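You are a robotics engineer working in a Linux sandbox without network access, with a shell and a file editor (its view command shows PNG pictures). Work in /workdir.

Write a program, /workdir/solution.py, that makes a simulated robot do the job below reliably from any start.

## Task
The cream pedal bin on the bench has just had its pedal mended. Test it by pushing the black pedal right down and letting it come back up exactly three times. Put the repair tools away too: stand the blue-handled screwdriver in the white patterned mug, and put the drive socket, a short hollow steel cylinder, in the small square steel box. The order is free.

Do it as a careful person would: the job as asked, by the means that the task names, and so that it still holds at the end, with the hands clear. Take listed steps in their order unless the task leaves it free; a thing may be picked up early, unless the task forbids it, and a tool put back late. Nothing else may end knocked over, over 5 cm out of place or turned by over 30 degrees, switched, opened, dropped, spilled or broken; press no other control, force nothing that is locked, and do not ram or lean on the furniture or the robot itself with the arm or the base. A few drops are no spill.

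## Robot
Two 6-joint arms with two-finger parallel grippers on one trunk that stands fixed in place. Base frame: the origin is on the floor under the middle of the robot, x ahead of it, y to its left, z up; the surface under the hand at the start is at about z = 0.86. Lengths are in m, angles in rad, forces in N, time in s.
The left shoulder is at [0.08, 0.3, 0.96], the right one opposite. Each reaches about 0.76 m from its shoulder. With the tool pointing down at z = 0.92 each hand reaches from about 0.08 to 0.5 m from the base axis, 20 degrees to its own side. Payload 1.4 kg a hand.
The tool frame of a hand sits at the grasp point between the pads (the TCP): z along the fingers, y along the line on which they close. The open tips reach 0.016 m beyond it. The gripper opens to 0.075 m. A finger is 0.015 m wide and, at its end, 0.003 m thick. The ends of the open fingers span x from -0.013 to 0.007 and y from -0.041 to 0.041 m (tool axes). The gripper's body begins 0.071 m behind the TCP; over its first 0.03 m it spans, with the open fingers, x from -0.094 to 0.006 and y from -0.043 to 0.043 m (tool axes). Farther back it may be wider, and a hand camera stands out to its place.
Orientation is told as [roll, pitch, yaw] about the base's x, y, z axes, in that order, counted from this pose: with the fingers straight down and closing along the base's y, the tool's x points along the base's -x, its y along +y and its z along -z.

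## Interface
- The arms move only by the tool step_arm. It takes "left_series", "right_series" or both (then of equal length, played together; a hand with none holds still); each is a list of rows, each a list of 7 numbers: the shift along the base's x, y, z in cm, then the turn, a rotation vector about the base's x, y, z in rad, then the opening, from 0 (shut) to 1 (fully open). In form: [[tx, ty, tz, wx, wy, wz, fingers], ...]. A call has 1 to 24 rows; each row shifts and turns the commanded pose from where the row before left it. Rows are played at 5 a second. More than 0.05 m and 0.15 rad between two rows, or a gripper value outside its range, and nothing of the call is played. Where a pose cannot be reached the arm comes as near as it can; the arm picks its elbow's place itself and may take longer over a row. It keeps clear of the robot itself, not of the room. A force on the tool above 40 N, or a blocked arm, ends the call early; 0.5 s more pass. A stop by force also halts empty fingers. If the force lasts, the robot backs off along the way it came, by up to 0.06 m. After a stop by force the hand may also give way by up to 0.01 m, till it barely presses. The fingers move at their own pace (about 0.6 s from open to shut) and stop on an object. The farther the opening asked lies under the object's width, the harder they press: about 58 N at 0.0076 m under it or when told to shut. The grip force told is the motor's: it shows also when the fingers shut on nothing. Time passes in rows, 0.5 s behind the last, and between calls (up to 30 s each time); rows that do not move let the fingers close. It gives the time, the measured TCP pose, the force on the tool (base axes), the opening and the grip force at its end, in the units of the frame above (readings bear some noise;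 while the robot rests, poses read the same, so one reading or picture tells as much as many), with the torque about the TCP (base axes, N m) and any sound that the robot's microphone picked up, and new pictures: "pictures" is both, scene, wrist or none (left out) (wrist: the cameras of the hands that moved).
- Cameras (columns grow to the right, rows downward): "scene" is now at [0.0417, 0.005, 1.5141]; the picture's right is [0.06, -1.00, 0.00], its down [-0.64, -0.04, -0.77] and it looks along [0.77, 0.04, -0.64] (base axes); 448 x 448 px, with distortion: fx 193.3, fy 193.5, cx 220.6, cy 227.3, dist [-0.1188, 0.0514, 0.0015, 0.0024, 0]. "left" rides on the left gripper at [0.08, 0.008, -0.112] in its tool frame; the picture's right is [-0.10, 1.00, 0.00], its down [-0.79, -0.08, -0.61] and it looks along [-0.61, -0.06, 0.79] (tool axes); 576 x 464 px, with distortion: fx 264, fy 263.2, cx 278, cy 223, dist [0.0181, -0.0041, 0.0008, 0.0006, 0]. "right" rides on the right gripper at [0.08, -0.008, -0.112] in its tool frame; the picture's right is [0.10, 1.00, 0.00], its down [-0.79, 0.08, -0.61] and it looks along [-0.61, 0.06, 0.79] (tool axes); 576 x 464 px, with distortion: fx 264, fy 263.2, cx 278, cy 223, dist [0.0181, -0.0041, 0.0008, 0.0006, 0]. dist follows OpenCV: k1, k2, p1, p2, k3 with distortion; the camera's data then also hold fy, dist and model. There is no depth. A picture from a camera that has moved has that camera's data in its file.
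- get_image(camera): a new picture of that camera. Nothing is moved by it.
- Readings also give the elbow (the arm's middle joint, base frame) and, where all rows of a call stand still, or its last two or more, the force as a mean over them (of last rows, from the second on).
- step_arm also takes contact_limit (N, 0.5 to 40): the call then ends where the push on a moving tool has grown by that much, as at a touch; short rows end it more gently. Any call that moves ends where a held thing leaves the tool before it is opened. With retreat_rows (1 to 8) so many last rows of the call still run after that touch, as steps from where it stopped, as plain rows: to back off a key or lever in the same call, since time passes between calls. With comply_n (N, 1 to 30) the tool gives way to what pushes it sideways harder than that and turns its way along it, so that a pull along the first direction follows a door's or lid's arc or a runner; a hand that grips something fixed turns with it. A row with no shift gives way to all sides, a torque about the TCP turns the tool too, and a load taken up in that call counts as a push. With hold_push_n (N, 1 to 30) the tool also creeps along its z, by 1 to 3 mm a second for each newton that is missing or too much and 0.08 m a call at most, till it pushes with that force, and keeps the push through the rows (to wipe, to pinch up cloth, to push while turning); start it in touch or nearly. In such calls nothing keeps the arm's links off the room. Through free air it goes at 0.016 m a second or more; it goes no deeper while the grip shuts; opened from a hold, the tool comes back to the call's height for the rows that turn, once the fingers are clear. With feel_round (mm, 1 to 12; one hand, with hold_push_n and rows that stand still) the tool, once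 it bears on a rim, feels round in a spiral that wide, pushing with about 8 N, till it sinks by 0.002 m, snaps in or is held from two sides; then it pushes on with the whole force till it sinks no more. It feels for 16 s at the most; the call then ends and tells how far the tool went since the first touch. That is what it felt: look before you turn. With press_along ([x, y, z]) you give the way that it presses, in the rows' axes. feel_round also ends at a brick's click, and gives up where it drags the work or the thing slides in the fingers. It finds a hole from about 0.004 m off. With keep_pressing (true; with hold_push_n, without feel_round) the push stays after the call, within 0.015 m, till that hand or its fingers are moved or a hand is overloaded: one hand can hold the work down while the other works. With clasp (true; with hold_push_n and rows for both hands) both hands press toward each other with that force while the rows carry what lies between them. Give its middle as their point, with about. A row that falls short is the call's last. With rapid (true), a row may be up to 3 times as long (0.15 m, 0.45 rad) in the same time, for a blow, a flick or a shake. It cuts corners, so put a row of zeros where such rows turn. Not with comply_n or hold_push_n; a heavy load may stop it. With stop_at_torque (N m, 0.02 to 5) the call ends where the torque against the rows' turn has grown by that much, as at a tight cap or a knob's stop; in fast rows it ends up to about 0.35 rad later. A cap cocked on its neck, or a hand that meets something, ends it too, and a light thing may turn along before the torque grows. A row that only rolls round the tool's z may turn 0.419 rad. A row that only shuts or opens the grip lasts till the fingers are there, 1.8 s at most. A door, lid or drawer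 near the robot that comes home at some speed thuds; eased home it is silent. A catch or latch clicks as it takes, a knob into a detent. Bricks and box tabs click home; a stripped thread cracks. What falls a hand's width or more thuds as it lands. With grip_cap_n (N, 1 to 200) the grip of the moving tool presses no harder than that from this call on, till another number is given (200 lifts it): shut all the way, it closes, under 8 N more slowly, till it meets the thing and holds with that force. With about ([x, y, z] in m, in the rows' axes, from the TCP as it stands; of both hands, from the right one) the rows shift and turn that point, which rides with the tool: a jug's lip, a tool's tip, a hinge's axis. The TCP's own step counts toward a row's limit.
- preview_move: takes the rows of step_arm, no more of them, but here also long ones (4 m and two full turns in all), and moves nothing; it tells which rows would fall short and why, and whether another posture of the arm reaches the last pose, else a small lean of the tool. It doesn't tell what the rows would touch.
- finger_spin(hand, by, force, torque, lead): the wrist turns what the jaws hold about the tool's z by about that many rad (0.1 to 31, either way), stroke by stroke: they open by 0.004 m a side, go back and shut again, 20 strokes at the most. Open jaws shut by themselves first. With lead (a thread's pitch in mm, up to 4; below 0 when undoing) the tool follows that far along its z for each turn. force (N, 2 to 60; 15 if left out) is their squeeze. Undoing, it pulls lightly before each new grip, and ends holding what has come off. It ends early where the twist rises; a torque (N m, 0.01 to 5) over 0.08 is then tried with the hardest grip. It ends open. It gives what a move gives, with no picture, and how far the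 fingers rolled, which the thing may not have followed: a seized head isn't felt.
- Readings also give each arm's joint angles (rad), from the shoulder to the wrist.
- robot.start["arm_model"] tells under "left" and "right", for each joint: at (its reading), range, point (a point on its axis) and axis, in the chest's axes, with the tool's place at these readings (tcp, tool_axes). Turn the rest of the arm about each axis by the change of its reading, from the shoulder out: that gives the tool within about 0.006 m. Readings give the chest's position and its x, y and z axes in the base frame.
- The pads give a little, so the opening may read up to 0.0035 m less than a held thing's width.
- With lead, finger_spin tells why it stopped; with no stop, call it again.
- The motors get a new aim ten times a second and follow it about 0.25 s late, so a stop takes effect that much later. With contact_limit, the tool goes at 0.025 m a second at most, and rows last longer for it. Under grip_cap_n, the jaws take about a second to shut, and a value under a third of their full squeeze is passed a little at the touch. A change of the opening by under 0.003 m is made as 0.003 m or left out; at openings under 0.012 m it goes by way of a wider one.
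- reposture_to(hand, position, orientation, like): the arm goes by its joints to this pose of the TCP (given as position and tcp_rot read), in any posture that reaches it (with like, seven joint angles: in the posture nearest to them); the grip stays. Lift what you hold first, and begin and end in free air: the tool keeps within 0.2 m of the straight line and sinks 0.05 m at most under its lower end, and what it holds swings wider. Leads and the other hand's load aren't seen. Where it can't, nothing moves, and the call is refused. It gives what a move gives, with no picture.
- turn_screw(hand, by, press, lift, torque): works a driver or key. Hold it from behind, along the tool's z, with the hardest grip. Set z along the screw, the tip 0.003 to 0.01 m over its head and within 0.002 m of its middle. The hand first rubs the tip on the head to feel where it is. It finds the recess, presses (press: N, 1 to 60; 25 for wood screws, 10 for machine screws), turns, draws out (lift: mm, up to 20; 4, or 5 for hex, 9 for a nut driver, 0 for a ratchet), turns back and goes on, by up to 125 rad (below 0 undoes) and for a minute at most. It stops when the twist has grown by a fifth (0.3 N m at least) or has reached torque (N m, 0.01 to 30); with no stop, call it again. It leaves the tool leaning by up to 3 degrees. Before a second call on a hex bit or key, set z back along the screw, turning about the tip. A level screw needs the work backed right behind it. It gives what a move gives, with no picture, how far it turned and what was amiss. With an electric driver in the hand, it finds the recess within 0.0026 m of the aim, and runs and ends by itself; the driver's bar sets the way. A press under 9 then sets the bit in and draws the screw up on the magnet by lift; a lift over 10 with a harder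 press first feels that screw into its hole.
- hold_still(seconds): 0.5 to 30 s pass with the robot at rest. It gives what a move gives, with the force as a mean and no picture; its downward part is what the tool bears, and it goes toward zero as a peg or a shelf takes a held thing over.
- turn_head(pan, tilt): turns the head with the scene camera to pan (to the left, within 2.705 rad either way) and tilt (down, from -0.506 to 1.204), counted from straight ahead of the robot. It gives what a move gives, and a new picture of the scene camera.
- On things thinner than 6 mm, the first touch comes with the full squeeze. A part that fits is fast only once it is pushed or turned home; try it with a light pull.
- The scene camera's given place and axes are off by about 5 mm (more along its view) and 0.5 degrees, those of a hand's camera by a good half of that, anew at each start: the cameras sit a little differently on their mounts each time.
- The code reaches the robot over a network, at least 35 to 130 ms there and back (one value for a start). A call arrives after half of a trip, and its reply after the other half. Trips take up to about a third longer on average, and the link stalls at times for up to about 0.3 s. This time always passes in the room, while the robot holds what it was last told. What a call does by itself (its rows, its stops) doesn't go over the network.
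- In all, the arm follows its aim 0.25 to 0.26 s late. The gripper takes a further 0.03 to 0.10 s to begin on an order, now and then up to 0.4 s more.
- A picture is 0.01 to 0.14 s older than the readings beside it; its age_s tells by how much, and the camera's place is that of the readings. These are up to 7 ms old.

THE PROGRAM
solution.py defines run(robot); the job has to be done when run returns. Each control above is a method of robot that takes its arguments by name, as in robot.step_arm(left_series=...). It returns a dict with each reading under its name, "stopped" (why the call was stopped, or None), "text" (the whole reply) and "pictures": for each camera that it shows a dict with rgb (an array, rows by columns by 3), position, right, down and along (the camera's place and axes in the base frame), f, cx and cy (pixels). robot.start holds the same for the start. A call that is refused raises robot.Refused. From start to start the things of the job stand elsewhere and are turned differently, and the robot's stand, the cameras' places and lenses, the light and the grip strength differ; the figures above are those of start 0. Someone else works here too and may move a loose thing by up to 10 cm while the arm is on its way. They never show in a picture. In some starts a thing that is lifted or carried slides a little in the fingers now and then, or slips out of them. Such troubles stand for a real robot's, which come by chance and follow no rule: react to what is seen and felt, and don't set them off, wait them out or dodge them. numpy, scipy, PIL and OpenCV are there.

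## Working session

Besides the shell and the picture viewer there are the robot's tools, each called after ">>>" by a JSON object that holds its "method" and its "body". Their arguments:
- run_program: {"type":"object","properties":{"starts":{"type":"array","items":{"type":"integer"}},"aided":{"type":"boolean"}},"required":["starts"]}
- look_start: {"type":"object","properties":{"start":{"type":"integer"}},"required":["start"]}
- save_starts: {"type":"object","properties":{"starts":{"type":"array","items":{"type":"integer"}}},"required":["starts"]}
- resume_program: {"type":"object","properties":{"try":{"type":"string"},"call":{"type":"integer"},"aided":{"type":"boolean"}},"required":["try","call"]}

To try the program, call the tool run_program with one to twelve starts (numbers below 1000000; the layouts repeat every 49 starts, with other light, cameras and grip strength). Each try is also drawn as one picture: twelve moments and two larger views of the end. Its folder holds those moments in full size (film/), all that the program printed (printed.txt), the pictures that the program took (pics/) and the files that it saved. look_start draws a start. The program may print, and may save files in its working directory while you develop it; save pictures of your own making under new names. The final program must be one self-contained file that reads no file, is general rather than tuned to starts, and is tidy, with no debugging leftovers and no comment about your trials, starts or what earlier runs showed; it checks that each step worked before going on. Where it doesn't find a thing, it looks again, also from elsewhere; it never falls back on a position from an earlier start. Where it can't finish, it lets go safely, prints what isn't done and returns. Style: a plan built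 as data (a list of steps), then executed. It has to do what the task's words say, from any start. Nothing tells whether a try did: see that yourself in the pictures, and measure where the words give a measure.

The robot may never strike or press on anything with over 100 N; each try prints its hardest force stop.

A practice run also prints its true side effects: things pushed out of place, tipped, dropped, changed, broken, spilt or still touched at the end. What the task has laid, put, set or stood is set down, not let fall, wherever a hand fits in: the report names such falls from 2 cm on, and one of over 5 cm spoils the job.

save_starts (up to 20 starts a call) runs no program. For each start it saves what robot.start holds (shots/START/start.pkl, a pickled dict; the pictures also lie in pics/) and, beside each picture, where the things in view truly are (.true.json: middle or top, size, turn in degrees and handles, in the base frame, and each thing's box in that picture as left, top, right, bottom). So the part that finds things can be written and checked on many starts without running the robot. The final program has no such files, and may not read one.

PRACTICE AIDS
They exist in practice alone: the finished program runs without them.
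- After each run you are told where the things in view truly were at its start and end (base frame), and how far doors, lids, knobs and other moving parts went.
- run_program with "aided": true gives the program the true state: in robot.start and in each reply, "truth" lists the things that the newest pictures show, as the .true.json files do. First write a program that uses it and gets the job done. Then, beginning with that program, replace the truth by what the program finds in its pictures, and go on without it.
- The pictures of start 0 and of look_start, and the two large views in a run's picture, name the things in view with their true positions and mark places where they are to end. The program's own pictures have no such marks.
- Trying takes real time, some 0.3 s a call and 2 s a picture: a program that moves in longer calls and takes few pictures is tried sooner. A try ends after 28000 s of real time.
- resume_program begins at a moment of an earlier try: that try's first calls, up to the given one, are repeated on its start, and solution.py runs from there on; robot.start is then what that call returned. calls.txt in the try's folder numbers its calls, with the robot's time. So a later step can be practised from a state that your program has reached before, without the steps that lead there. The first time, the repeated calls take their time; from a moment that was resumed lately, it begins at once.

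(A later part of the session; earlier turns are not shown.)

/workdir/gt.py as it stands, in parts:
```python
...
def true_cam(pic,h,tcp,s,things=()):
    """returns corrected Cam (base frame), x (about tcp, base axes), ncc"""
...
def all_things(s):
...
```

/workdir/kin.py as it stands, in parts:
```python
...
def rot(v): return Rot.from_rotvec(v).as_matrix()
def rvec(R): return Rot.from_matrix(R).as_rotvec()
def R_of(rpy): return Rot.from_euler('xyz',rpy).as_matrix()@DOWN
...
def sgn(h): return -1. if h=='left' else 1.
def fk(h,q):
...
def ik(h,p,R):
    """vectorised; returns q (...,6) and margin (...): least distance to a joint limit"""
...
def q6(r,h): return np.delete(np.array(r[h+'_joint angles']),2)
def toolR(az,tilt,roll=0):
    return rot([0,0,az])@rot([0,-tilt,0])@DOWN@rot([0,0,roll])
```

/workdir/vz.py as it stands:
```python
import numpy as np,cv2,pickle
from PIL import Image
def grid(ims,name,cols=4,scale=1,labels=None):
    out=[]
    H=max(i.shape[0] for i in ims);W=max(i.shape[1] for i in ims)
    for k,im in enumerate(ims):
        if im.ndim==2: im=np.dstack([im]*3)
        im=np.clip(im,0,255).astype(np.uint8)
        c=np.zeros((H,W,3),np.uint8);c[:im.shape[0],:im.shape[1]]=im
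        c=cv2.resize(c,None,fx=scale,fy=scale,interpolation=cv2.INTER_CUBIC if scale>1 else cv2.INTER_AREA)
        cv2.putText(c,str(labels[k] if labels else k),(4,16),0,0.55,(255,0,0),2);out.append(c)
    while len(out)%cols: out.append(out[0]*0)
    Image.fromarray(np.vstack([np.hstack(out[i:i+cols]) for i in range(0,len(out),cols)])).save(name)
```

```bash
cd /workdir; cat > dev.py <<'E'
import pickle,time,numpy as np
from kin import *
np.set_printoptions(precision=4,suppress=True,linewidth=190)
class Dev:
    def __init__(s,robot):
        s.robot=robot;s.r=s.S=robot.start;s.LOG=[]
        s.cmd={h:(np.array(s.S[h+'_position']),R_of(s.S[h+'_tcp_rot'])) for h in ('left','right')}
        s.grip={h:(1.0 if s.S[h+'_opening']>0.07 else 0.0) for h in ('left','right')}
    def pose(s,h): return np.array(s.r[h+'_position']),R_of(s.r[h+'_tcp_rot'])
    def truth(s,n):
        for t in s.r.get('truth',[]):
            if n in t['name'] and 'centre' in t and (n!='pedal' or t['name']=='pedal'): return t
    def go(s,h,p,R=None,pic='none',grip=None,line=False,step=4.5,tag='',extra=0,**kw):
        if grip is not None: s.grip[h]=grip
        p0,R0=s.cmd[h];R=R0 if R is None else R;p=np.array(p,float);q0=ik(h,p0,R0)[0];q1,m=ik(h,p,R)
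        if m<0: print('unreach',p,m,q1);return
        n=1
        while True:
            if line: P=[(p0+(p-p0)*k/n,rot(rvec(R@R0.T)*k/n)@R0) for k in range(n+1)]
            else: P=[fk(h,q0+(q1-q0)*k/n)[:2] for k in range(n+1)];P[0]=(p0,R0)
            rows=[list((b[0]-a[0])*100)+list(rvec(b[1]@a[1].T))+[s.grip[h]] for a,b in zip(P,P[1:])]
            A=np.array(rows)
            if np.linalg.norm(A[:,:3],axis=1).max()<step and np.linalg.norm(A[:,3:6],axis=1).max()<0.14: break
            n+=1
        rows+=[[0]*6+[s.grip[h]]]*extra;n=len(rows)
        for i in range(0,n,24):
            r=s.robot.step_arm(**{h+'_series':rows[i:i+24]},pictures=pic if i+24>=n else 'none',**kw)
            if r['stopped']: break
        s.r=r;s.cmd[h]=(p,R)
        print(len(s.LOG),tag,h,n,'t',r['t'],'p',np.array(r[h+'_position']),'dp',((np.array(r[h+'_position'])-p)*1e3).round(1),'dR',rvec(R_of(r[h+'_tcp_rot'])@R.T).round(3),'F',r[h+'_force'],'op',r[h+'_opening'],r[h+'_finger_force'],r['stopped'] or '',[l for l in r['text'].split('\n') if 'sound' in l or 'heard' in l] or '')
        s.LOG.append((h,p,R,r))
        if r['stopped']: s.cmd[h]=s.pose(h)
        return r
    def settle(s,h,p,R=None,tol=0.002,n=3,**kw):
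        R=s.cmd[h][1] if R is None else R
        for i in range(n):
            e=np.array(p)-s.pose(h)[0]
            if np.linalg.norm(e)<tol: break
            s.go(h,s.cmd[h][0]+e,line=True,tag='settle',**kw)
    def pic(s,c):
        r=s.robot.get_image(camera=c);s.LOG.append((c,None,None,r));s.r=dict(s.r,**r);return r
    def park(s,h):
        k=-sgn(h);s.go(h,[0.17,k*0.47,1.05],toolR(k*1.0,0.4))
    def lift(s,h): s.go(h,s.cmd[h][0]+[0,0,0.12],rot([0,-0.25,0])@s.cmd[h][1],line=True)
    def save(s): pickle.dump((s.S,s.LOG),open('log.pkl','wb'))
E
cat > solution.py <<'E'
import sys
sys.path.insert(0,'/workdir')
from dev import *
def run(robot):
    D=Dev(robot);h='right'
    D.lift('left');D.park('left')
    D.go(h,[0.45,-0.3,0.97],toolR(0,0.3))
    for i in range(2): D.go(h,D.cmd[h][0],tag='zero')
    for d in [(0.003,0,0),(0.003,0,0),(0,0.003,0),(0,0.003,0),(0,0,0.003),(0,0,0.003),(-0.003,0,0),(-0.003,0,0),(0,0,-0.003),(0,0,-0.003)]:
        D.go(h,D.cmd[h][0]+d,line=True,tag=str(d))
    D.go(h,[0.56,-0.3,0.97],toolR(0,1.2),grip=0,pic='both')
    r=D.go(h,[0.56,-0.3,0.86],line=True,contact_limit=10,tag='camera test',pic='both');print(r['text'])
    D.go(h,D.cmd[h][0],tag='zero')
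    D.go(h,D.cmd[h][0]+[0,0,0.08],line=True)
    az=np.arctan2(0.35,0.555)
    D.go(h,[0.52,-0.05,1.02],toolR(az,0.85))
    R=toolR(az,0.85);tip=np.array([0.612,0.05,0.904])
    D.go(h,tip-0.014*R[:,2]+[-0.02,-0.01,0.05],R,pic='both')
    D.go(h,tip-0.014*R[:,2]+[0,0,0.015],R,line=True,pic='both')
    for i in range(12):
        r=D.go(h,D.cmd[h][0]+[0,0,-0.007],line=True,extra=1,pic='scene' if i%2 else 'none');print('   pedal',D.truth('pedal') and D.truth('pedal')['now'],D.truth('lid') and D.truth('lid')['now'])
        if r['stopped'] or r[h+'_force'][2]>30: break
    D.pic('right')
    for i in range(8):
        r=D.go(h,D.cmd[h][0]+[0,0,0.011],line=True,extra=1,pic='scene' if i%2 else 'none');print('   pedal',D.truth('pedal') and D.truth('pedal')['now'],D.truth('lid') and D.truth('lid')['now'])
    print(r['text'])
    D.save()
E
```

```text
(no output)
```

>>> {"method": "run_program", "body": {"starts": [0], "aided": true}}

```text
start 0: the program ran to its end; ended at 48 s after 43 calls; force stops 0; side effects: none; picture: runs/007_start0/film.png
truly, at the start (base frame, m): pedal middle [0.618, 0.05, 0.899], turned to -0.0 degrees (shut 0.0, open 6.0); 70 mm blue screwdriver middle [0.529, 0.141, 0.873], turned 16.0 degrees; site mug top [0.757, 0.302, 0.866], turned 80.0 degrees; 19 mm drive socket middle [0.387, -0.068, 0.875], turned 139.0 degrees; steel back box top [0.458, -0.152, 0.863], turned 125.0 degrees; steel back box middle [0.458, -0.152, 0.872], turned 125.0 degrees; voltage pen middle [0.679, -0.288, 0.87], turned 85.0 degrees; patterned mug middle [0.76, 0.32, 0.913], turned 80.0 degrees
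truly, at the end (base frame, m): pedal middle [0.62, 0.052, 0.899], turned to -0.0 degrees (shut 0.0, open 6.0); 70 mm blue screwdriver middle [0.529, 0.141, 0.873], turned 16.0 degrees; site mug top [0.757, 0.302, 0.866], turned 80.0 degrees; 19 mm drive socket middle [0.387, -0.068, 0.875], turned 139.0 degrees; steel back box top [0.458, -0.152, 0.863], turned 125.0 degrees; pedal bin middle [0.77, 0.051, 1.032], turned -90.0 degrees; steel back box middle [0.458, -0.152, 0.872], turned 125.0 degrees; patterned mug middle [0.76, 0.32, 0.913], turned 80.0 degrees; pedal bin lid middle [0.769, 0.051, 1.223], turned to -0.0 degrees (shut 0.0, open 94.0); voltage pen middle [0.679, -0.288, 0.87], turned 85.0 degrees; stud finder middle [0.41, 0.67, 0.874], turned -80.0 degrees
truly, parts that move: pedal turns from 0 (shut) to 6 (open) degrees: -0 at the start, -0 to -0 on the way, -0 at the end; voltage pen switch turns from 0 (shut) to 40 (open) degrees: -0 at the start, -0 to -0 on the way, -0 at the end; pedal bin lid turns from 0 (shut) to 94 (open) degrees: -0 at the start, -0 to -0 on the way, -0 at the end
 -0.0
30  right 2 t 35.8 p [0.6259 0.0583 0.9319] dp [22.8 13.9 66.7] dR [ 0.09  -0.151 -0.002] F [0.8, 1.1, 8.5] op 0.0 44.1  
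   pedal 0.0 -0.0
31  right 2 t 36.8 p [0.6285 0.0593 0.9314] dp [25.4 14.9 73.2] dR [ 0.1   -0.169 -0.004] F [0.4, 0.1, 9.2] op 0.0 44.7  
   pedal 0.0 -0.0
32  right 2 t 37.8 p [0.6303 0.0601 0.931 ] dp [27.2 15.7 79.8] dR [ 0.105 -0.179 -0.005] F [-0.2, 0.4, 9.2] op 0.0 45.0  
   pedal 0.0 -0.0
33  right 2 t 38.8 p [0.6311 0.0634 0.9307] dp [28.  19.  86.5] dR [ 0.121 -0.19  -0.001] F [-0.3, -0.2, 10.6] op 0.0 44.8  
   pedal 0.0 -0.0
35  right 2 t 40.0 p [0.6292 0.0624 0.9312] dp [26.1 18.  76. ] dR [ 0.113 -0.178 -0.001] F [-7.9, -4.9, 5.8] op 0.0 44.3  
   pedal 0.0 -0.0
36  right 2 t 41.1 p [0.6277 0.0609 0.932 ] dp [24.6 16.5 65.8] dR [ 0.107 -0.168 -0.001] F [-2.6, -1.3, 5.7] op 0.0 44.6  
   pedal 0.0 -0.0
37  right 2 t 42.1 p [0.6238 0.0579 0.9324] dp [20.7 13.5 55.2] dR [ 0.089 -0.141 -0.002] F [-5.3, -3.8, 3.8] op 0.0 44.3  
   pedal 0.0 -0.0
38  right 2 t 43.2 p [0.6182 0.0544 0.9332] dp [15.1 10.  45. ] dR [ 0.069 -0.108 -0.001] F [-4.8, -2.9, 3.1] op 0.0 44.5  
   pedal 0.0 -0.0
39  right 2 t 44.2 p [0.6132 0.0513 0.9334] dp [10.1  6.9 34.2] dR [ 0.05  -0.08  -0.003] F [-6.2, -3.0, 0.8] op 0.0 44.3  
   pedal 0.0 -0.0
40  right 2 t 45.2 p [0.6074 0.0476 0.9337] dp [ 4.3  3.2 23.5] dR [ 0.029 -0.046 -0.001] F [-8.9, -5.3, 0.1] op 0.0 44.8  
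   pedal 0.0 -0.0
41  right 2 t 46.5 p [0.6059 0.0463 0.9349] dp [ 2.8  1.9 13.7] dR [ 0.017 -0.026 -0.001] F [5.4, 3.1, 2.1] op 0.0 44.2  
   pedal 0.0 -0.0
42  right 2 t 47.5 p [0.6022 0.0438 0.9361] dp [-0.9 -0.6  3.9] dR [ 0.003 -0.004 -0.001] F [-7.6, -5.1, -1.5] op 0.0 45.2  
   pedal -0.0 -0.0
t: 47.5
left_position: [0.1712, 0.4691, 1.0518]
left_tcp_rot: [0.0, -0.403, 0.999]
left_force: [-0.4, -0.3, -0.6]
left_ft_torque: [0.02, -0.04, 0.0]
left_opening: 0.0749
left_finger_force: 0.1
left_joint angles: [-0.988, -0.419, 0.0, 1.871, 1.286, 1.574, 0.01]
left_elbow: [0.0119, 0.227, 1.2008]
right_position: [0.6022, 0.0438, 0.9361]
right_tcp_rot: [0.0, -0.855, 0.562]
right_force: [-7.6, -5.1, -1.5]
right_ft_torque: [0.04, -0.02, -0.01]
right_opening: 0.0
right_finger_force: 45.2
right_joint angles: [0.565, 0.972, 0.0, 0.766, 0.55, 1.574, 0.002]
right_elbow: [0.261, -0.1721, 1.1089]
right joints allow a turn about the tool's z of: [2.094, -2.094]
chest position: [0.0001, 0.0002, 0.9601]
chest axes: [[1.0, 0.0, 0.0], [0.0, 1.0, 0.0], [0.0, 0.0, 1.0]]
head pan, tilt: [0.056, 0.696]
```

```bash
cd /workdir; grep -E "^[0-9]+ |^   pedal|stop" runs/007_start0/printed.txt | head -42 | cut -c1-250; python3 - <<'E'
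from vz import *
S,LOG=pickle.load(open('runs/007_start0/log.pkl','rb'))
ims=[];lab=[]
for i,(h,p,R,r) in enumerate(LOG):
    for c,pic in r.get('pictures',{}).items():
        if i in (16,20,21,34,33): ims.append(pic['rgb']);lab.append(f'{i}{c}')
grid(ims,'viz/a.png',4,0.85,lab)
E
```

```text
0  left 3 t 1.2 p [0.3968 0.3007 1.0012] dp [-0.9  0.3 -5.1] dR [0.001 0.013 0.   ] F [-5.2, 0.9, -4.4] op 0.0749 0.0  
1  left 9 t 3.8 p [0.1727 0.4701 1.0525] dp [2.7 0.1 2.5] dR [ 0.003 -0.002 -0.003] F [0.6, 3.6, 4.0] op 0.0749 0.1  
2  right 3 t 5.1 p [ 0.4494 -0.302   0.9622] dp [-0.6 -2.  -7.8] dR [-0.002  0.017 -0.003] F [7.4, 0.0, 1.3] op 0.0749 0.0  
3 zero right 1 t 5.9 p [ 0.4495 -0.3021  0.9622] dp [-0.5 -2.1 -7.8] dR [-0.002  0.016 -0.003] F [2.6, -1.1, -0.4] op 0.0749 0.1  
4 zero right 1 t 6.7 p [ 0.4495 -0.3021  0.9623] dp [-0.5 -2.1 -7.7] dR [-0.002  0.016 -0.003] F [1.8, -1.0, 0.7] op 0.0749 0.1  
5 (0.003, 0, 0) right 1 t 7.5 p [ 0.4516 -0.3023  0.9652] dp [-1.4 -2.3 -4.8] dR [-0.002  0.007 -0.002] F [-2.6, 0.3, -3.0] op 0.0749 0.0  
6 (0.003, 0, 0) right 1 t 8.4 p [ 0.4555 -0.302   0.9698] dp [-0.5 -2.  -0.2] dR [-0.002 -0.009 -0.003] F [-6.0, -0.2, -1.3] op 0.0749 0.0  
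7 (0, 0.003, 0) right 1 t 9.4 p [ 0.4554 -0.2988  0.9706] dp [-0.6 -1.8  0.6] dR [-0.002 -0.007  0.001] F [-8.2, -2.1, -3.4] op 0.0749 0.1  
8 (0, 0.003, 0) right 1 t 10.2 p [ 0.4557 -0.2948  0.9708] dp [-0.3 -0.8  0.8] dR [ 0.    -0.007  0.003] F [-5.2, -0.8, -2.2] op 0.0749 0.1  
9 (0, 0, 0.003) right 1 t 11.1 p [ 0.4562 -0.295   0.9735] dp [ 0.2 -1.   0.5] dR [ 0.    -0.009  0.003] F [-4.9, -1.0, -1.8] op 0.0749 0.0  
10 (0, 0, 0.003) right 1 t 11.9 p [ 0.4557 -0.2951  0.9766] dp [-0.3 -1.1  0.6] dR [ 0.002 -0.005  0.004] F [-6.9, -0.6, -3.2] op 0.0749 0.0  
11 (-0.003, 0, 0) right 1 t 12.7 p [ 0.4557 -0.2949  0.977 ] dp [ 2.7 -0.9  1. ] dR [ 0.002 -0.007  0.004] F [3.1, -0.5, 2.3] op 0.0749 0.1  
12 (-0.003, 0, 0) right 1 t 13.6 p [ 0.4527 -0.2947  0.9735] dp [ 2.7 -0.7 -2.5] dR [0.002 0.005 0.005] F [3.8, -1.0, 1.3] op 0.0749 0.2  
13 (0, 0, -0.003) right 1 t 14.4 p [ 0.451 -0.295  0.97 ] dp [ 1. -1. -3.] dR [-0.     0.014  0.002] F [5.1, 0.1, 2.2] op 0.0749 0.0  
14 (0, 0, -0.003) right 1 t 15.2 p [ 0.4506 -0.2949  0.9683] dp [ 0.6 -0.9 -1.7] dR [0.002 0.012 0.005] F [3.7, -0.8, 2.1] op 0.0749 0.0  
15  right 7 t 17.2 p [ 0.5601 -0.2979  0.9649] dp [ 0.1  2.1 -5.1] dR [0.001 0.018 0.002] F [5.7, 0.1, 0.6] op 0.0 44.8  
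16 camera test right 3 t 20.6 p [ 0.5605 -0.2991  0.9169] dp [ 0.5  0.9 56.9] dR [ 0.002 -0.008  0.002] F [1.0, 0.6, 0.4] op 0.0 44.0 stopped in row 2 (right hand): the force on the tool changed by as much as was asked; the commanded pose now lies on
stopped in row 2 (right hand): the force on the tool changed by as much as was asked; the commanded pose now lies on the row's line, as far along as the tool got
17 zero right 1 t 21.5 p [ 0.5604 -0.2992  0.9169] dp [-0.1 -0.1  0. ] dR [0. 0. 0.] F [0.7, -0.3, -0.7] op 0.0 44.4  
18  right 2 t 22.5 p [ 0.5586 -0.3002  0.99  ] dp [-1.9 -1.1 -6.9] dR [ 0.     0.019 -0.002] F [-0.5, 0.7, -4.3] op 0.0 45.0  
19  right 6 t 24.3 p [ 0.5202 -0.0524  1.0228] dp [ 0.2 -2.4  2.8] dR [-0.003 -0.002 -0.009] F [-8.5, -5.4, -4.1] op 0.0 44.9  
20  right 3 t 25.6 p [0.5831 0.0319 0.9666] dp [-0.  -2.5  3.4] dR [-0.003 -0.008  0.002] F [-11.0, -8.4, -2.8] op 0.0 44.8  
21  right 1 t 26.4 p [0.6021 0.0433 0.9385] dp [-1.  -1.1 10.3] dR [ 0.003 -0.015  0.003] F [-12.0, -7.8, -1.8] op 0.0 44.0  
22  right 2 t 27.5 p [0.6053 0.0446 0.9342] dp [ 2.2  0.2 13. ] dR [ 0.007 -0.023  0.002] F [2.2, 0.7, 4.1] op 0.0 45.4  
   pedal 0.0 -0.0
23  right 2 t 28.5 p [0.6106 0.0484 0.9343] dp [ 7.5  4.  20.1] dR [ 0.025 -0.051  0.002] F [3.9, 2.6, 4.0] op 0.0 44.3  
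   pedal 0.0 -0.0
24  right 2 t 29.5 p [0.6139 0.0509 0.9341] dp [10.8  6.5 26.9] dR [ 0.035 -0.067  0.002] F [3.3, 2.1, 3.7] op 0.0 44.1  
   pedal 0.0 -0.0
25  right 2 t 30.6 p [0.6178 0.053  0.934 ] dp [14.7  8.6 33.8] dR [ 0.05  -0.09   0.001] F [6.9, 3.9, 4.4] op 0.0 44.6  
   pedal 0.0 -0.0
26  right 2 t 31.6 p [0.6211 0.0547 0.9331] dp [18.  10.3 39.9] dR [ 0.06  -0.107 -0.   ] F [0.7, 0.1, 4.2] op 0.0 44.4  
   pedal 0.0 -0.0
27  right 2 t 32.6 p [0.622  0.0565 0.9335] dp [18.9 12.1 47.3] dR [ 0.07  -0.123 -0.   ] F [9.2, 6.5, 6.0] op 0.0 43.8  
   pedal 0.0 -0.0
28  right 2 t 33.7 p [0.623  0.0567 0.9328] dp [19.9 12.3 53.6] dR [ 0.075 -0.129  0.   ] F [3.6, 2.6, 7.2] op 0.0 44.4  
   pedal 0.0 -0.0
29  right 2 t 34.7 p [0.6245 0.057  0.9323] dp [21.4 12.6 60.1] dR [ 0.083 -0.141 -0.003] F [2.5, 1.1, 8.1] op 0.0 45.0  
   pedal 0.0 -0.0
30  right 2 t 35.8 p [0.6259 0.0583 0.9319] dp [22.8 13.9 66.7] dR [ 0.09  -0.151 -0.002] F [0.8, 1.1, 8.5] op 0.0 44.1  
   pedal 0.0 -0.0
31  right 2 t 36.8 p [0.6285 0.0593 0.9314] dp [25.4 14.9 73.2] dR [ 0.1   -0.169 -0.004] F [0.4, 0.1, 9.2] op 0.0 44.7  
```

View /workdir/viz/a.png

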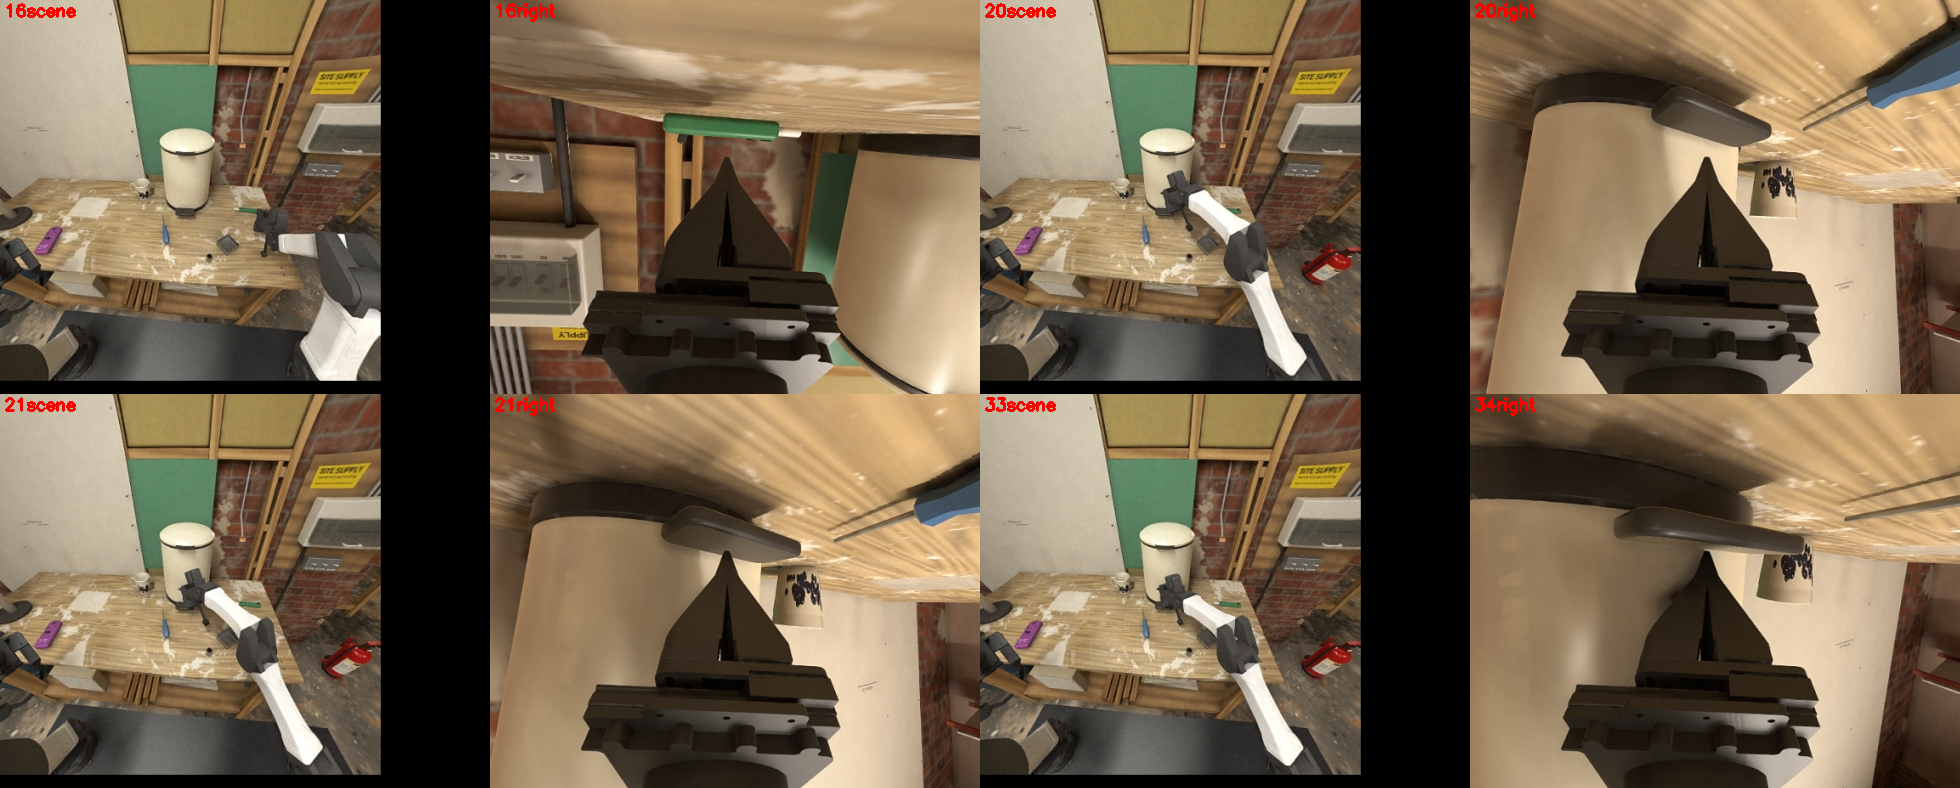

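```bash
cd /workdir; cat >> kin.py <<'E'
def jac(h,q,off=np.zeros(3)):
    p,R,_=fk(h,q);p=p+R@off;J=np.zeros((6,6))
    for i in range(6):
        d=np.zeros(6);d[i]=1e-5;p2,R2,_=fk(h,q+d);J[:3,i]=(p2+R2@off-p)/1e-5;J[3:,i]=rvec(R2@R.T)/1e-5
    return J
E
python3 - <<'E'
from gt import *
np.set_printoptions(precision=3,suppress=True,linewidth=170)
S,LOG=pickle.load(open('runs/007_start0/log.pkl','rb'))
for i,(h,p,R,r) in enumerate(LOG):
    if p is None or i<19: continue
    q=q6(r,h);qc=ik(h,p,R)[0];W=np.r_[r[h+'_force'],r[h+'_ft_torque']]
    print(i,'dq',q-qc,'tau',jac(h,q).T@W,W[3:])
for i in (20,21,34,16):
    r=LOG[i][3];o=true_cam(r['pictures']['right'],'right',r.get('right_position',LOG[i-1][3]['right_position']),0,all_things(0).values())
    if o: print(i,o[1][:3]*1e3,np.degrees(o[1][3:]),o[2:])
E
```

```text
19 dq [-0.001 -0.005 -0.004  0.008  0.009  0.001] tau [-0.379  1.293  3.344  2.409  0.097  0.004] [ 0.08 -0.11  0.  ]
20 dq [-0.003 -0.014  0.014 -0.004  0.002 -0.008] tau [-0.657  1.498  3.396  2.97   0.131 -0.102] [ 0.06 -0.07  0.09]
21 dq [-0.001 -0.025  0.015 -0.002  0.003 -0.005] tau [-0.109  1.502  3.286  3.063  0.054 -0.043] [-0.07  0.04  0.01]
22 dq [-0.001 -0.014 -0.012  0.005  0.003 -0.005] tau [-0.346 -2.489 -1.932 -0.928  0.076 -0.047] [-0.07  0.11  0.03]
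23 dq [-0.001 -0.012 -0.022 -0.021  0.003 -0.005] tau [ 0.095 -2.539 -2.369 -1.396 -0.056  0.018] [-0.03  0.11  0.02]
24 dq [-0.001 -0.012 -0.038 -0.028  0.003 -0.005] tau [ 0.028 -2.404 -2.182 -1.268 -0.029  0.002] [-0.01  0.05  0.02]
25 dq [-0.001 -0.015 -0.039 -0.049  0.003 -0.005] tau [-0.226 -2.99  -3.215 -2.097  0.031 -0.025] [-0.01  0.04  0.03]
26 dq [-0.001 -0.017 -0.048 -0.058  0.003 -0.005] tau [-0.192 -3.068 -2.249 -1.187  0.047 -0.008] [ 0.19 -0.29  0.  ]
27 dq [ 0.001 -0.031 -0.039 -0.072  0.005 -0.004] tau [ 0.355 -4.138 -4.544 -2.926 -0.066  0.012] [-0.04  0.01 -0.02]
28 dq [ 0.001 -0.035 -0.049 -0.064  0.005 -0.004] tau [ 0.099 -5.629 -4.743 -2.877  0.075 -0.018] [ 0.38 -0.77 -0.08]
29 dq [-0.001 -0.046 -0.045 -0.074  0.007 -0.002] tau [-0.41  -6.395 -5.061 -2.98   0.255 -0.039] [ 0.47 -0.97 -0.14]
30 dq [ 0.001 -0.053 -0.047 -0.076  0.007 -0.002] tau [ 0.256 -6.087 -4.448 -2.286  0.024  0.012] [ 0.23 -0.48 -0.08]
31 dq [-0.001 -0.06  -0.047 -0.088  0.008 -0.002] tau [-0.187 -6.966 -5.043 -2.723  0.168 -0.039] [ 0.42 -0.86 -0.1 ]
32 dq [ 0.001 -0.067 -0.051 -0.089  0.01  -0.002] tau [ 0.21  -6.565 -4.587 -2.277  0.061 -0.016] [ 0.21 -0.51 -0.09]
33 dq [ 0.001 -0.075 -0.051 -0.101  0.003  0.001] tau [-0.145 -7.403 -5.062 -2.416  0.157  0.015] [ 0.19 -0.41 -0.14]
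35 dq [ 0.001 -0.063 -0.041 -0.108  0.003  0.001] tau [ 0.087 -3.569 -0.902  0.315 -0.028 -0.006] [ 0.02 -0.03  0.02]
36 dq [ 0.001 -0.054 -0.029 -0.116  0.001  0.001] tau [ 0.221 -3.706 -2.038 -0.671 -0.08   0.028] [ 0.06 -0.04  0.02]
37 dq [ 0.001 -0.046 -0.022 -0.1    0.001  0.001] tau [-0.262 -2.392 -0.577  0.266  0.067  0.015] [ 0.08 -0.08 -0.02]
38 dq [-0.001 -0.04  -0.02  -0.067  0.001  0.001] tau [ 0.068 -1.887 -0.36   0.366 -0.011  0.013] [ 0.03 -0.04 -0.01]
39 dq [-0.001 -0.038 -0.007 -0.052  0.001  0.001] tau [ 0.522 -0.395  0.833  1.007 -0.162  0.063] [ 0.07 -0.03  0.01]
40 dq [ 0.001 -0.033  0.003 -0.021  0.001  0.001] tau [ 0.186  0.157  1.773  1.827 -0.062  0.045] [ 0.06 -0.03 -0.01]
41 dq [-0.001 -0.016 -0.005 -0.013  0.001  0.001] tau [-0.174 -1.401 -1.88  -1.421  0.031  0.005] [-0.02  0.07  0.  ]
42 dq [-0.001 -0.013  0.011 -0.002  0.001  0.   ] tau [-0.167  1.113  2.148  1.938  0.035  0.012] [ 0.04 -0.02 -0.01]
20 [-2.301  5.998  7.792] [-0.985  0.352 -1.754] (np.float64(0.14704136006325952), np.int64(6639))
```

```bash
cd /workdir; cat > solution.py <<'E'
import sys
sys.path.insert(0,'/workdir')
from dev import *
K=np.array([90,90,90,20,20,20.])
def run(robot):
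    D=Dev(robot);h='right'
    D.lift('left');D.park('left');D.lift(h)
    az=np.arctan2(0.35,0.555)
    D.go(h,[0.52,-0.05,1.02],toolR(az,0.85),grip=0)
    R=toolR(az,0.85);tip=np.array([0.610,0.05,0.904]);p=tip-0.014*R[:,2]
    D.go(h,p+[0,0,0.04],R,pic='both')
    D.go(h,p+[0,0,0.015],R,line=True)
    for F in [2,5,8,10,12,14,16,18,20,22,24,26,28,30,27,24,21,18,15,12,9,6,3,0,0]:
        z=D.pose(h)[0][2];q=ik(h,[p[0],p[1],z],R)[0]
        qc=q+jac(h,q,np.array([0,0,0.015]))[:3].T@[0,0,-F]/K
        pc,Rc,_=fk(h,qc)
        r=D.go(h,pc,Rc,step=1.0,pic='scene' if F%6==0 else 'none',tag=f'F{F}');print('   pedal',D.truth('pedal') and D.truth('pedal')['now'],D.truth('lid') and D.truth('lid')['now'],D.truth('pedal bin') and D.truth('pedal bin')['centre'],'dq',q6(r,h)-qc,'dR',rvec(D.pose(h)[1]@R.T))
        if r['stopped']: break
        if F==30: D.pic(h)
    D.go(h,p+[0,0,0.04],R,pic='both')
    D.save()
E
```

```text
(no output)
```

>>> {"method": "run_program", "body": {"starts": [0], "aided": true}}

```text
start 0: the program ran to its end; ended at 21 s after 16 calls; force stops 0; side effects: none; picture: runs/008_start0/film.png
truly, at the start (base frame, m): pedal middle [0.618, 0.05, 0.899], turned to -0.0 degrees (shut 0.0, open 6.0); 70 mm blue screwdriver middle [0.529, 0.141, 0.873], turned 16.0 degrees; site mug top [0.757, 0.302, 0.866], turned 80.0 degrees; 19 mm drive socket middle [0.387, -0.068, 0.875], turned 139.0 degrees; steel back box top [0.458, -0.152, 0.863], turned 125.0 degrees; steel back box middle [0.458, -0.152, 0.872], turned 125.0 degrees; voltage pen middle [0.679, -0.288, 0.87], turned 85.0 degrees; patterned mug middle [0.76, 0.32, 0.913], turned 80.0 degrees
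truly, at the end (base frame, m): pedal middle [0.618, 0.05, 0.899], turned to -0.0 degrees (shut 0.0, open 6.0); 70 mm blue screwdriver middle [0.529, 0.141, 0.873], turned 16.0 degrees; site mug top [0.757, 0.302, 0.866], turned 80.0 degrees; 19 mm drive socket middle [0.387, -0.068, 0.875], turned 139.0 degrees; steel back box top [0.458, -0.152, 0.863], turned 125.0 degrees; pedal bin middle [0.768, 0.05, 1.032], turned -90.0 degrees; steel back box middle [0.458, -0.152, 0.872], turned 125.0 degrees; patterned mug middle [0.76, 0.32, 0.913], turned 80.0 degrees; voltage pen middle [0.679, -0.288, 0.87], turned 85.0 degrees; stud finder middle [0.41, 0.67, 0.874], turned -80.0 degrees; pedal bin lid middle [0.796, 0.05, 1.29], turned to 33.3 degrees (shut 0.0, open 94.0)
truly, parts that move: pedal turns from 0 (shut) to 6 (open) degrees: -0 at the start, -0 to 5.7 on the way, -0 at the end; pedal bin lid turns from 0 (shut) to 94 (open) degrees: -0 at the start, -0 to 37.7 on the way, 33.3 at the end
, 8.7, 3.3] op 0.0 44.7  
6 F2 right 1 t 10.3 p [0.603  0.0433 0.9342] dp [ 6.3  1.7 13.3] dR [ 0.024 -0.034 -0.   ] F [-7.5, -5.5, 0.2] op 0.0 44.7  
   pedal 0.0 -0.0 [0.768, 0.05, 1.032] dq [-0.0035 -0.0112 -0.0075 -0.0224 -0.0054 -0.0012] dR [ 0.0027 -0.0006 -0.0004]
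7 F5 right 3 t 11.5 p [0.6017 0.0443 0.9332] dp [12.4  7.4 35.4] dR [ 0.055 -0.082  0.003] F [1.7, 0.6, 4.1] op 0.0 44.6  
   pedal 0.0 -0.0 [0.768, 0.05, 1.032] dq [-0.0025 -0.0325 -0.0259 -0.0421 -0.0054 -0.0012] dR [0.0017 0.0011 0.0036]
8 F8 right 3 t 12.9 p [0.6019 0.0438 0.9315] dp [20.8 12.1 55.7] dR [ 0.086 -0.128  0.003] F [-9.2, -6.3, 4.4] op 0.0 44.4  
   pedal 0.0 -0.0 [0.768, 0.05, 1.032] dq [-0.0035 -0.0501 -0.0426 -0.0621 -0.0073 -0.0012] dR [0.0012 0.0055 0.0039]
9 F10 right 2 t 13.9 p [0.6015 0.0447 0.9309] dp [26.3 16.8 70.4] dR [ 0.108 -0.163  0.003] F [-0.5, -1.5, 10.5] op 0.0 44.5  
   pedal 0.0 -0.0 [0.768, 0.05, 1.032] dq [-0.0025 -0.0654 -0.053  -0.078  -0.0053 -0.0012] dR [0.0017 0.0035 0.0031]
10 F12 right 2 t 14.9 p [0.6016 0.0442 0.9298] dp [32.6 20.2 83.2] dR [ 0.131 -0.198  0.003] F [2.1, 0.1, 13.6] op 0.0 44.6  
   pedal 0.0 0.0 [0.768, 0.05, 1.032] dq [-0.0025 -0.0822 -0.056  -0.0987 -0.0073 -0.0012] dR [0.0028 0.0018 0.0031]
11 F14 right 2 t 16.2 p [0.602  0.0429 0.9281] dp [39.6 23.1 95.6] dR [ 0.15  -0.228  0.002] F [-9.8, -5.9, 11.2] op 0.0 44.6  
   pedal 0.1 1.2 [0.768, 0.05, 1.032] dq [-0.0035 -0.0938 -0.0674 -0.1122 -0.0082 -0.0012] dR [0.0007 0.0051 0.0031]
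12 F16 right 2 t 17.4 p [0.6009 0.0444 0.9239] dp [ 45.5  29.1 105.7] dR [ 0.173 -0.262  0.002] F [3.3, 2.6, 15.0] op 0.0 44.6  
   pedal 1.0 10.3 [0.768, 0.05, 1.032] dq [-0.0025 -0.1113 -0.0614 -0.1403 -0.0052 -0.0002] dR [0.0023 0.005  0.0026]
13 F18 right 2 t 18.4 p [0.6001 0.0431 0.9152] dp [ 52.5  32.8 113.3] dR [ 0.19  -0.287  0.001] F [-7.4, -3.9, 14.7] op 0.0 44.7  
   pedal 2.6 27.0 [0.768, 0.05, 1.032] dq [-0.0035 -0.1194 -0.0682 -0.155  -0.0072 -0.0002] dR [-0.0013  0.0133  0.0021]
14 F20 right 3 t 20.1 p [0.6085 0.0467 0.91  ] dp [ 70.   42.1 128.5] dR [ 0.228 -0.357 -0.002] F [2.0, 1.2, 1.9] op 0.0 44.8 stopped in row 3 (right hand): the arm was blocked (hand on something outside); the commanded pose is now the measured one ['heard: click']
   pedal 5.7 None [0.768, 0.05, 1.032] dq [-0.0035 -0.126  -0.0837 -0.2144 -0.0031 -0.0012] dR [ 0.016  -0.023  -0.0011]
15  right 1 t 20.9 p [0.5948 0.0393 0.9467] dp [-6.3 -5.1 -6.5] dR [-0.015  0.027  0.001] F [-4.5, -3.9, -2.4] op 0.0 44.5
```

```bash
cd /workdir; cat > solution.py <<'E'
import sys
sys.path.insert(0,'/workdir')
from dev import *
K=np.array([90,90,90,20,20,20.])
def run(robot):
    D=Dev(robot);h='right'
    D.lift('left');D.park('left');D.lift(h)
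    az=np.arctan2(0.35,0.555)
    D.go(h,[0.52,-0.05,1.02],toolR(az,0.85),grip=0)
    R=toolR(az,0.85);tip=np.array([0.610,0.05,0.904]);p=tip-0.014*R[:,2]
    D.go(h,p+[0,0,0.04],R)
    D.go(h,p+[0,0,0.015],R,line=True)
    def st(): print('   pedal',[(D.truth(n) or {}).get(k) for n,k in (('pedal','now'),('lid','now'),('pedal bin','centre'))])
    def push(F,**kw):
        z=D.pose(h)[0][2];q=ik(h,[p[0],p[1],z],R)[0]
        qc=q+jac(h,q,np.array([0,0,0.015]))[:3].T@[0,0,-F]/K
        pc,Rc,_=fk(h,qc)
        r=D.go(h,pc,Rc,step=2.0,tag=f'F{F}',**kw);st();print('    dq',q6(r,h)-qc);return r
    push(10);push(16);push(18)
    for i in range(3): push(18,extra=3,pic='scene')
    for F in (19,20,21,22,23,24,26,28):
        r=push(F,pic='scene')
        if r['stopped']: break
    D.go(h,p+[0,0,0.03],R,pic='scene');st()
    for i in range(4):
        D.r=robot.hold_still(seconds=1.5);D.pic('scene');print(D.r['t'],D.r['text'][-60:]);st()
    D.go(h,p+[0,0,0.015],R,line=True)
    for i in range(4):
        r=D.go(h,D.cmd[h][0],extra=10,hold_push_n=25,press_along=[0,0,-1],pic='scene');st();print(r['text'].split('left_position')[0],r['text'].split('head pan')[1])
        if r['stopped']: break
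    D.cmd[h]=D.pose(h)
    D.go(h,D.cmd[h][0],extra=2);st()
    D.save()
E
```

```text
(no output)
```

>>> {"method": "run_program", "body": {"starts": [0], "aided": true}}

```text
start 0: the program ran to its end; ended at 46 s after 26 calls; force stops 1, the hardest at 40 N; side effects: bin is still touched; bin pedal is still touched; picture: runs/009_start0/film.png
truly, at the start (base frame, m): pedal middle [0.618, 0.05, 0.899], turned to -0.0 degrees (shut 0.0, open 6.0); 70 mm blue screwdriver middle [0.529, 0.141, 0.873], turned 16.0 degrees; site mug top [0.757, 0.302, 0.866], turned 80.0 degrees; 19 mm drive socket middle [0.387, -0.068, 0.875], turned 139.0 degrees; steel back box top [0.458, -0.152, 0.863], turned 125.0 degrees; steel back box middle [0.458, -0.152, 0.872], turned 125.0 degrees; voltage pen middle [0.679, -0.288, 0.87], turned 85.0 degrees; patterned mug middle [0.76, 0.32, 0.913], turned 80.0 degrees
truly, at the end (base frame, m): pedal middle [0.622, 0.054, 0.899], turned to 0.0 degrees (shut 0.0, open 6.0); 70 mm blue screwdriver middle [0.529, 0.141, 0.873], turned 16.0 degrees; site mug top [0.757, 0.302, 0.866], turned 80.0 degrees; 19 mm drive socket middle [0.387, -0.068, 0.875], turned 139.0 degrees; steel back box top [0.458, -0.152, 0.863], turned 125.0 degrees; pedal bin middle [0.772, 0.052, 1.032], turned -91.0 degrees; patterned mug middle [0.76, 0.32, 0.913], turned 80.0 degrees; steel back box middle [0.458, -0.152, 0.872], turned 125.0 degrees; pedal bin lid middle [0.771, 0.052, 1.223], turned to -0.0 degrees (shut 0.0, open 94.0); stud finder middle [0.41, 0.67, 0.874], turned -80.0 degrees; voltage pen middle [0.679, -0.288, 0.87], turned 85.0 degrees
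truly, parts that move: pedal turns from 0 (shut) to 6 (open) degrees: -0 at the start, -0 to 2.6 on the way, 0 at the end; pedal bin lid turns from 0 (shut) to 94 (open) degrees: -0 at the start, -0 to 27.7 on the way, -0 at the end
152 -0.0845 -0.2609 -0.0082  0.0038]
10 F18 right 11 t 20.7 p [0.6156 0.0537 0.9347] dp [ 66.   42.1 122.3] dR [ 0.229 -0.357 -0.001] F [-7.7, -4.2, -1.3] op 0.0 0.1 stopped in row 11 (right hand): the arm was blocked (hand on something outside); the commanded pose is now the measured one 
   pedal [0.0, -0.0, [0.769, 0.05, 1.032]]
    dq [-0.0005 -0.0981 -0.0937 -0.2337 -0.0002  0.0018]
11 F18 right 11 t 24.1 p [0.6136 0.0526 0.9345] dp [ 64.  41. 122.] dR [ 0.222 -0.345 -0.   ] F [-7.9, -4.0, -0.9] op 0.0 0.0 stopped in row 11 (right hand): the arm was blocked (hand on something outside); the commanded pose is now the measured one 
   pedal [0.0, -0.0, [0.769, 0.05, 1.032]]
    dq [-0.0005 -0.0961 -0.1052 -0.2091 -0.0012 -0.0002]
12 F19 right 8 t 26.9 p [0.6152 0.0537 0.9347] dp [ 69.2  44.4 128.4] dR [ 0.239 -0.374 -0.001] F [-9.4, -6.3, -2.2] op 0.0 0.0 stopped in row 8 (right hand): the arm was blocked (hand on something outside); the commanded pose is now the measured one ['heard: thud']
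   pedal [0.0, -0.0, [0.769, 0.05, 1.032]]
    dq [-0.0005 -0.1071 -0.0958 -0.2414 -0.0011  0.0018]
13  right 1 t 27.8 p [0.5968 0.0427 0.9379] dp [-4.3 -1.7 -5.3] dR [-0.015  0.028  0.004] F [9.6, 4.8, 1.9] op 0.0 0.1  
   pedal [-0.0, -0.0, [0.769, 0.05, 1.032]]
30.0 taken
   pedal [-0.0, -0.0, [0.769, 0.05, 1.032]]
32.3 taken
   pedal [-0.0, -0.0, [0.769, 0.05, 1.032]]
34.6 taken
   pedal [-0.0, -0.0, [0.769, 0.05, 1.032]]
36.8 taken
   pedal [-0.0, -0.0, [0.769, 0.05, 1.032]]
18  right 1 t 38.0 p [0.5958 0.0427 0.9337] dp [-5.3 -1.7  5.5] dR [-0.011  0.021  0.002] F [-5.3, -3.0, 2.6] op 0.0 0.1  
19  right 11 t 40.8 p [0.6253 0.0612 0.9314] dp [24.2 16.8  3.2] dR [ 0.102 -0.154  0.002] F [2.7, 1.8, 9.7] op 0.0 0.0  
   pedal [0.0, -0.0, [0.769, 0.05, 1.032]]
t: 40.8
 , tilt: [0.056, 0.696]
stops so far: 6, the hardest at 40 N
20  right 11 t 44.2 p [0.6363 0.0814 0.9342] dp [35.2 37.   6. ] dR [ 0.199 -0.261  0.034] F [-4.0, -2.6, -0.4] op 0.0 0.0 stopped in row 11 (right hand): the arm was blocked (hand on something outside); the commanded pose is now the measured one 
   pedal [0.0, -0.0, [0.772, 0.052, 1.032]]
t: 44.2
 , tilt: [0.056, 0.696]
stops so far: 7, the hardest at 40 N
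stopped in row 11 (right hand): the arm was blocked (hand on something outside); the commanded pose is now the measured one
21  right 3 t 45.5 p [0.6363 0.0816 0.9345] dp [0.  0.2 0.3] dR [-0.001  0.001  0.001] F [-4.7, -3.2, 1.2] op 0.0 0.1  
   pedal [0.0, -0.0, [0.772, 0.052, 1.032]]
```

```bash
cd /workdir; d=$(ls -d runs/*_start0 | tail -1); sed -n '7,32p' $d/printed.txt | cut -c1-280
```

```text
6 F10 right 4 t 11.1 p [0.6031 0.046  0.9311] dp [27.5 17.8 66.6] dR [ 0.105 -0.168  0.006] F [4.8, 3.5, 11.7] op 0.0 0.0  
   pedal [0.0, -0.0, [0.768, 0.05, 1.032]]
    dq [-0.0005 -0.0514 -0.0629 -0.084  -0.0013 -0.0052]
7 F16 right 3 t 12.4 p [0.6025 0.0459 0.9242] dp [ 46.6  30.3 103. ] dR [ 0.169 -0.261  0.005] F [2.2, 2.0, 16.2] op 0.0 0.0  
   pedal [0.9, 9.3, [0.768, 0.05, 1.032]]
    dq [-0.0005 -0.0914 -0.0895 -0.1301 -0.0052 -0.0032]
8 F18 right 2 t 14.0 p [0.6077 0.0481 0.9229] dp [ 60.   37.7 120.7] dR [ 0.204 -0.325  0.003] F [2.2, 0.8, 3.9] op 0.0 0.1 stopped in row 2 (right hand): the arm was blocked (hand on something outside); the commanded pose is now the measured one 
   pedal [2.6, 27.7, [0.768, 0.05, 1.032]]
    dq [-0.0005 -0.1104 -0.0919 -0.1823 -0.0012 -0.0032]
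9 F18 right 11 t 17.4 p [0.6181 0.0566 0.9346] dp [ 70.7  46.4 133.7] dR [ 0.254 -0.384  0.002] F [-6.7, -4.8, -1.3] op 0.0 0.0 stopped in row 11 (right hand): the arm was blocked (hand on something outside); the commanded pose is now the measured one ['heard: thud, thud']
   pedal [0.0, -0.0, [0.769, 0.05, 1.032]]
    dq [-0.0005 -0.1152 -0.0845 -0.2609 -0.0082  0.0038]
10 F18 right 11 t 20.7 p [0.6156 0.0537 0.9347] dp [ 66.   42.1 122.3] dR [ 0.229 -0.357 -0.001] F [-7.7, -4.2, -1.3] op 0.0 0.1 stopped in row 11 (right hand): the arm was blocked (hand on something outside); the commanded pose is now the measured one 
   pedal [0.0, -0.0, [0.769, 0.05, 1.032]]
    dq [-0.0005 -0.0981 -0.0937 -0.2337 -0.0002  0.0018]
11 F18 right 11 t 24.1 p [0.6136 0.0526 0.9345] dp [ 64.  41. 122.] dR [ 0.222 -0.345 -0.   ] F [-7.9, -4.0, -0.9] op 0.0 0.0 stopped in row 11 (right hand): the arm was blocked (hand on something outside); the commanded pose is now the measured one 
   pedal [0.0, -0.0, [0.769, 0.05, 1.032]]
    dq [-0.0005 -0.0961 -0.1052 -0.2091 -0.0012 -0.0002]
12 F19 right 8 t 26.9 p [0.6152 0.0537 0.9347] dp [ 69.2  44.4 128.4] dR [ 0.239 -0.374 -0.001] F [-9.4, -6.3, -2.2] op 0.0 0.0 stopped in row 8 (right hand): the arm was blocked (hand on something outside); the commanded pose is now the measured one ['heard: thud']
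   pedal [0.0, -0.0, [0.769, 0.05, 1.032]]
    dq [-0.0005 -0.1071 -0.0958 -0.2414 -0.0011  0.0018]
13  right 1 t 27.8 p [0.5968 0.0427 0.9379] dp [-4.3 -1.7 -5.3] dR [-0.015  0.028  0.004] F [9.6, 4.8, 1.9] op 0.0 0.1  
   pedal [-0.0, -0.0, [0.769, 0.05, 1.032]]
30.0 taken
   pedal [-0.0, -0.0, [0.769, 0.05, 1.032]]
32.3 taken
```

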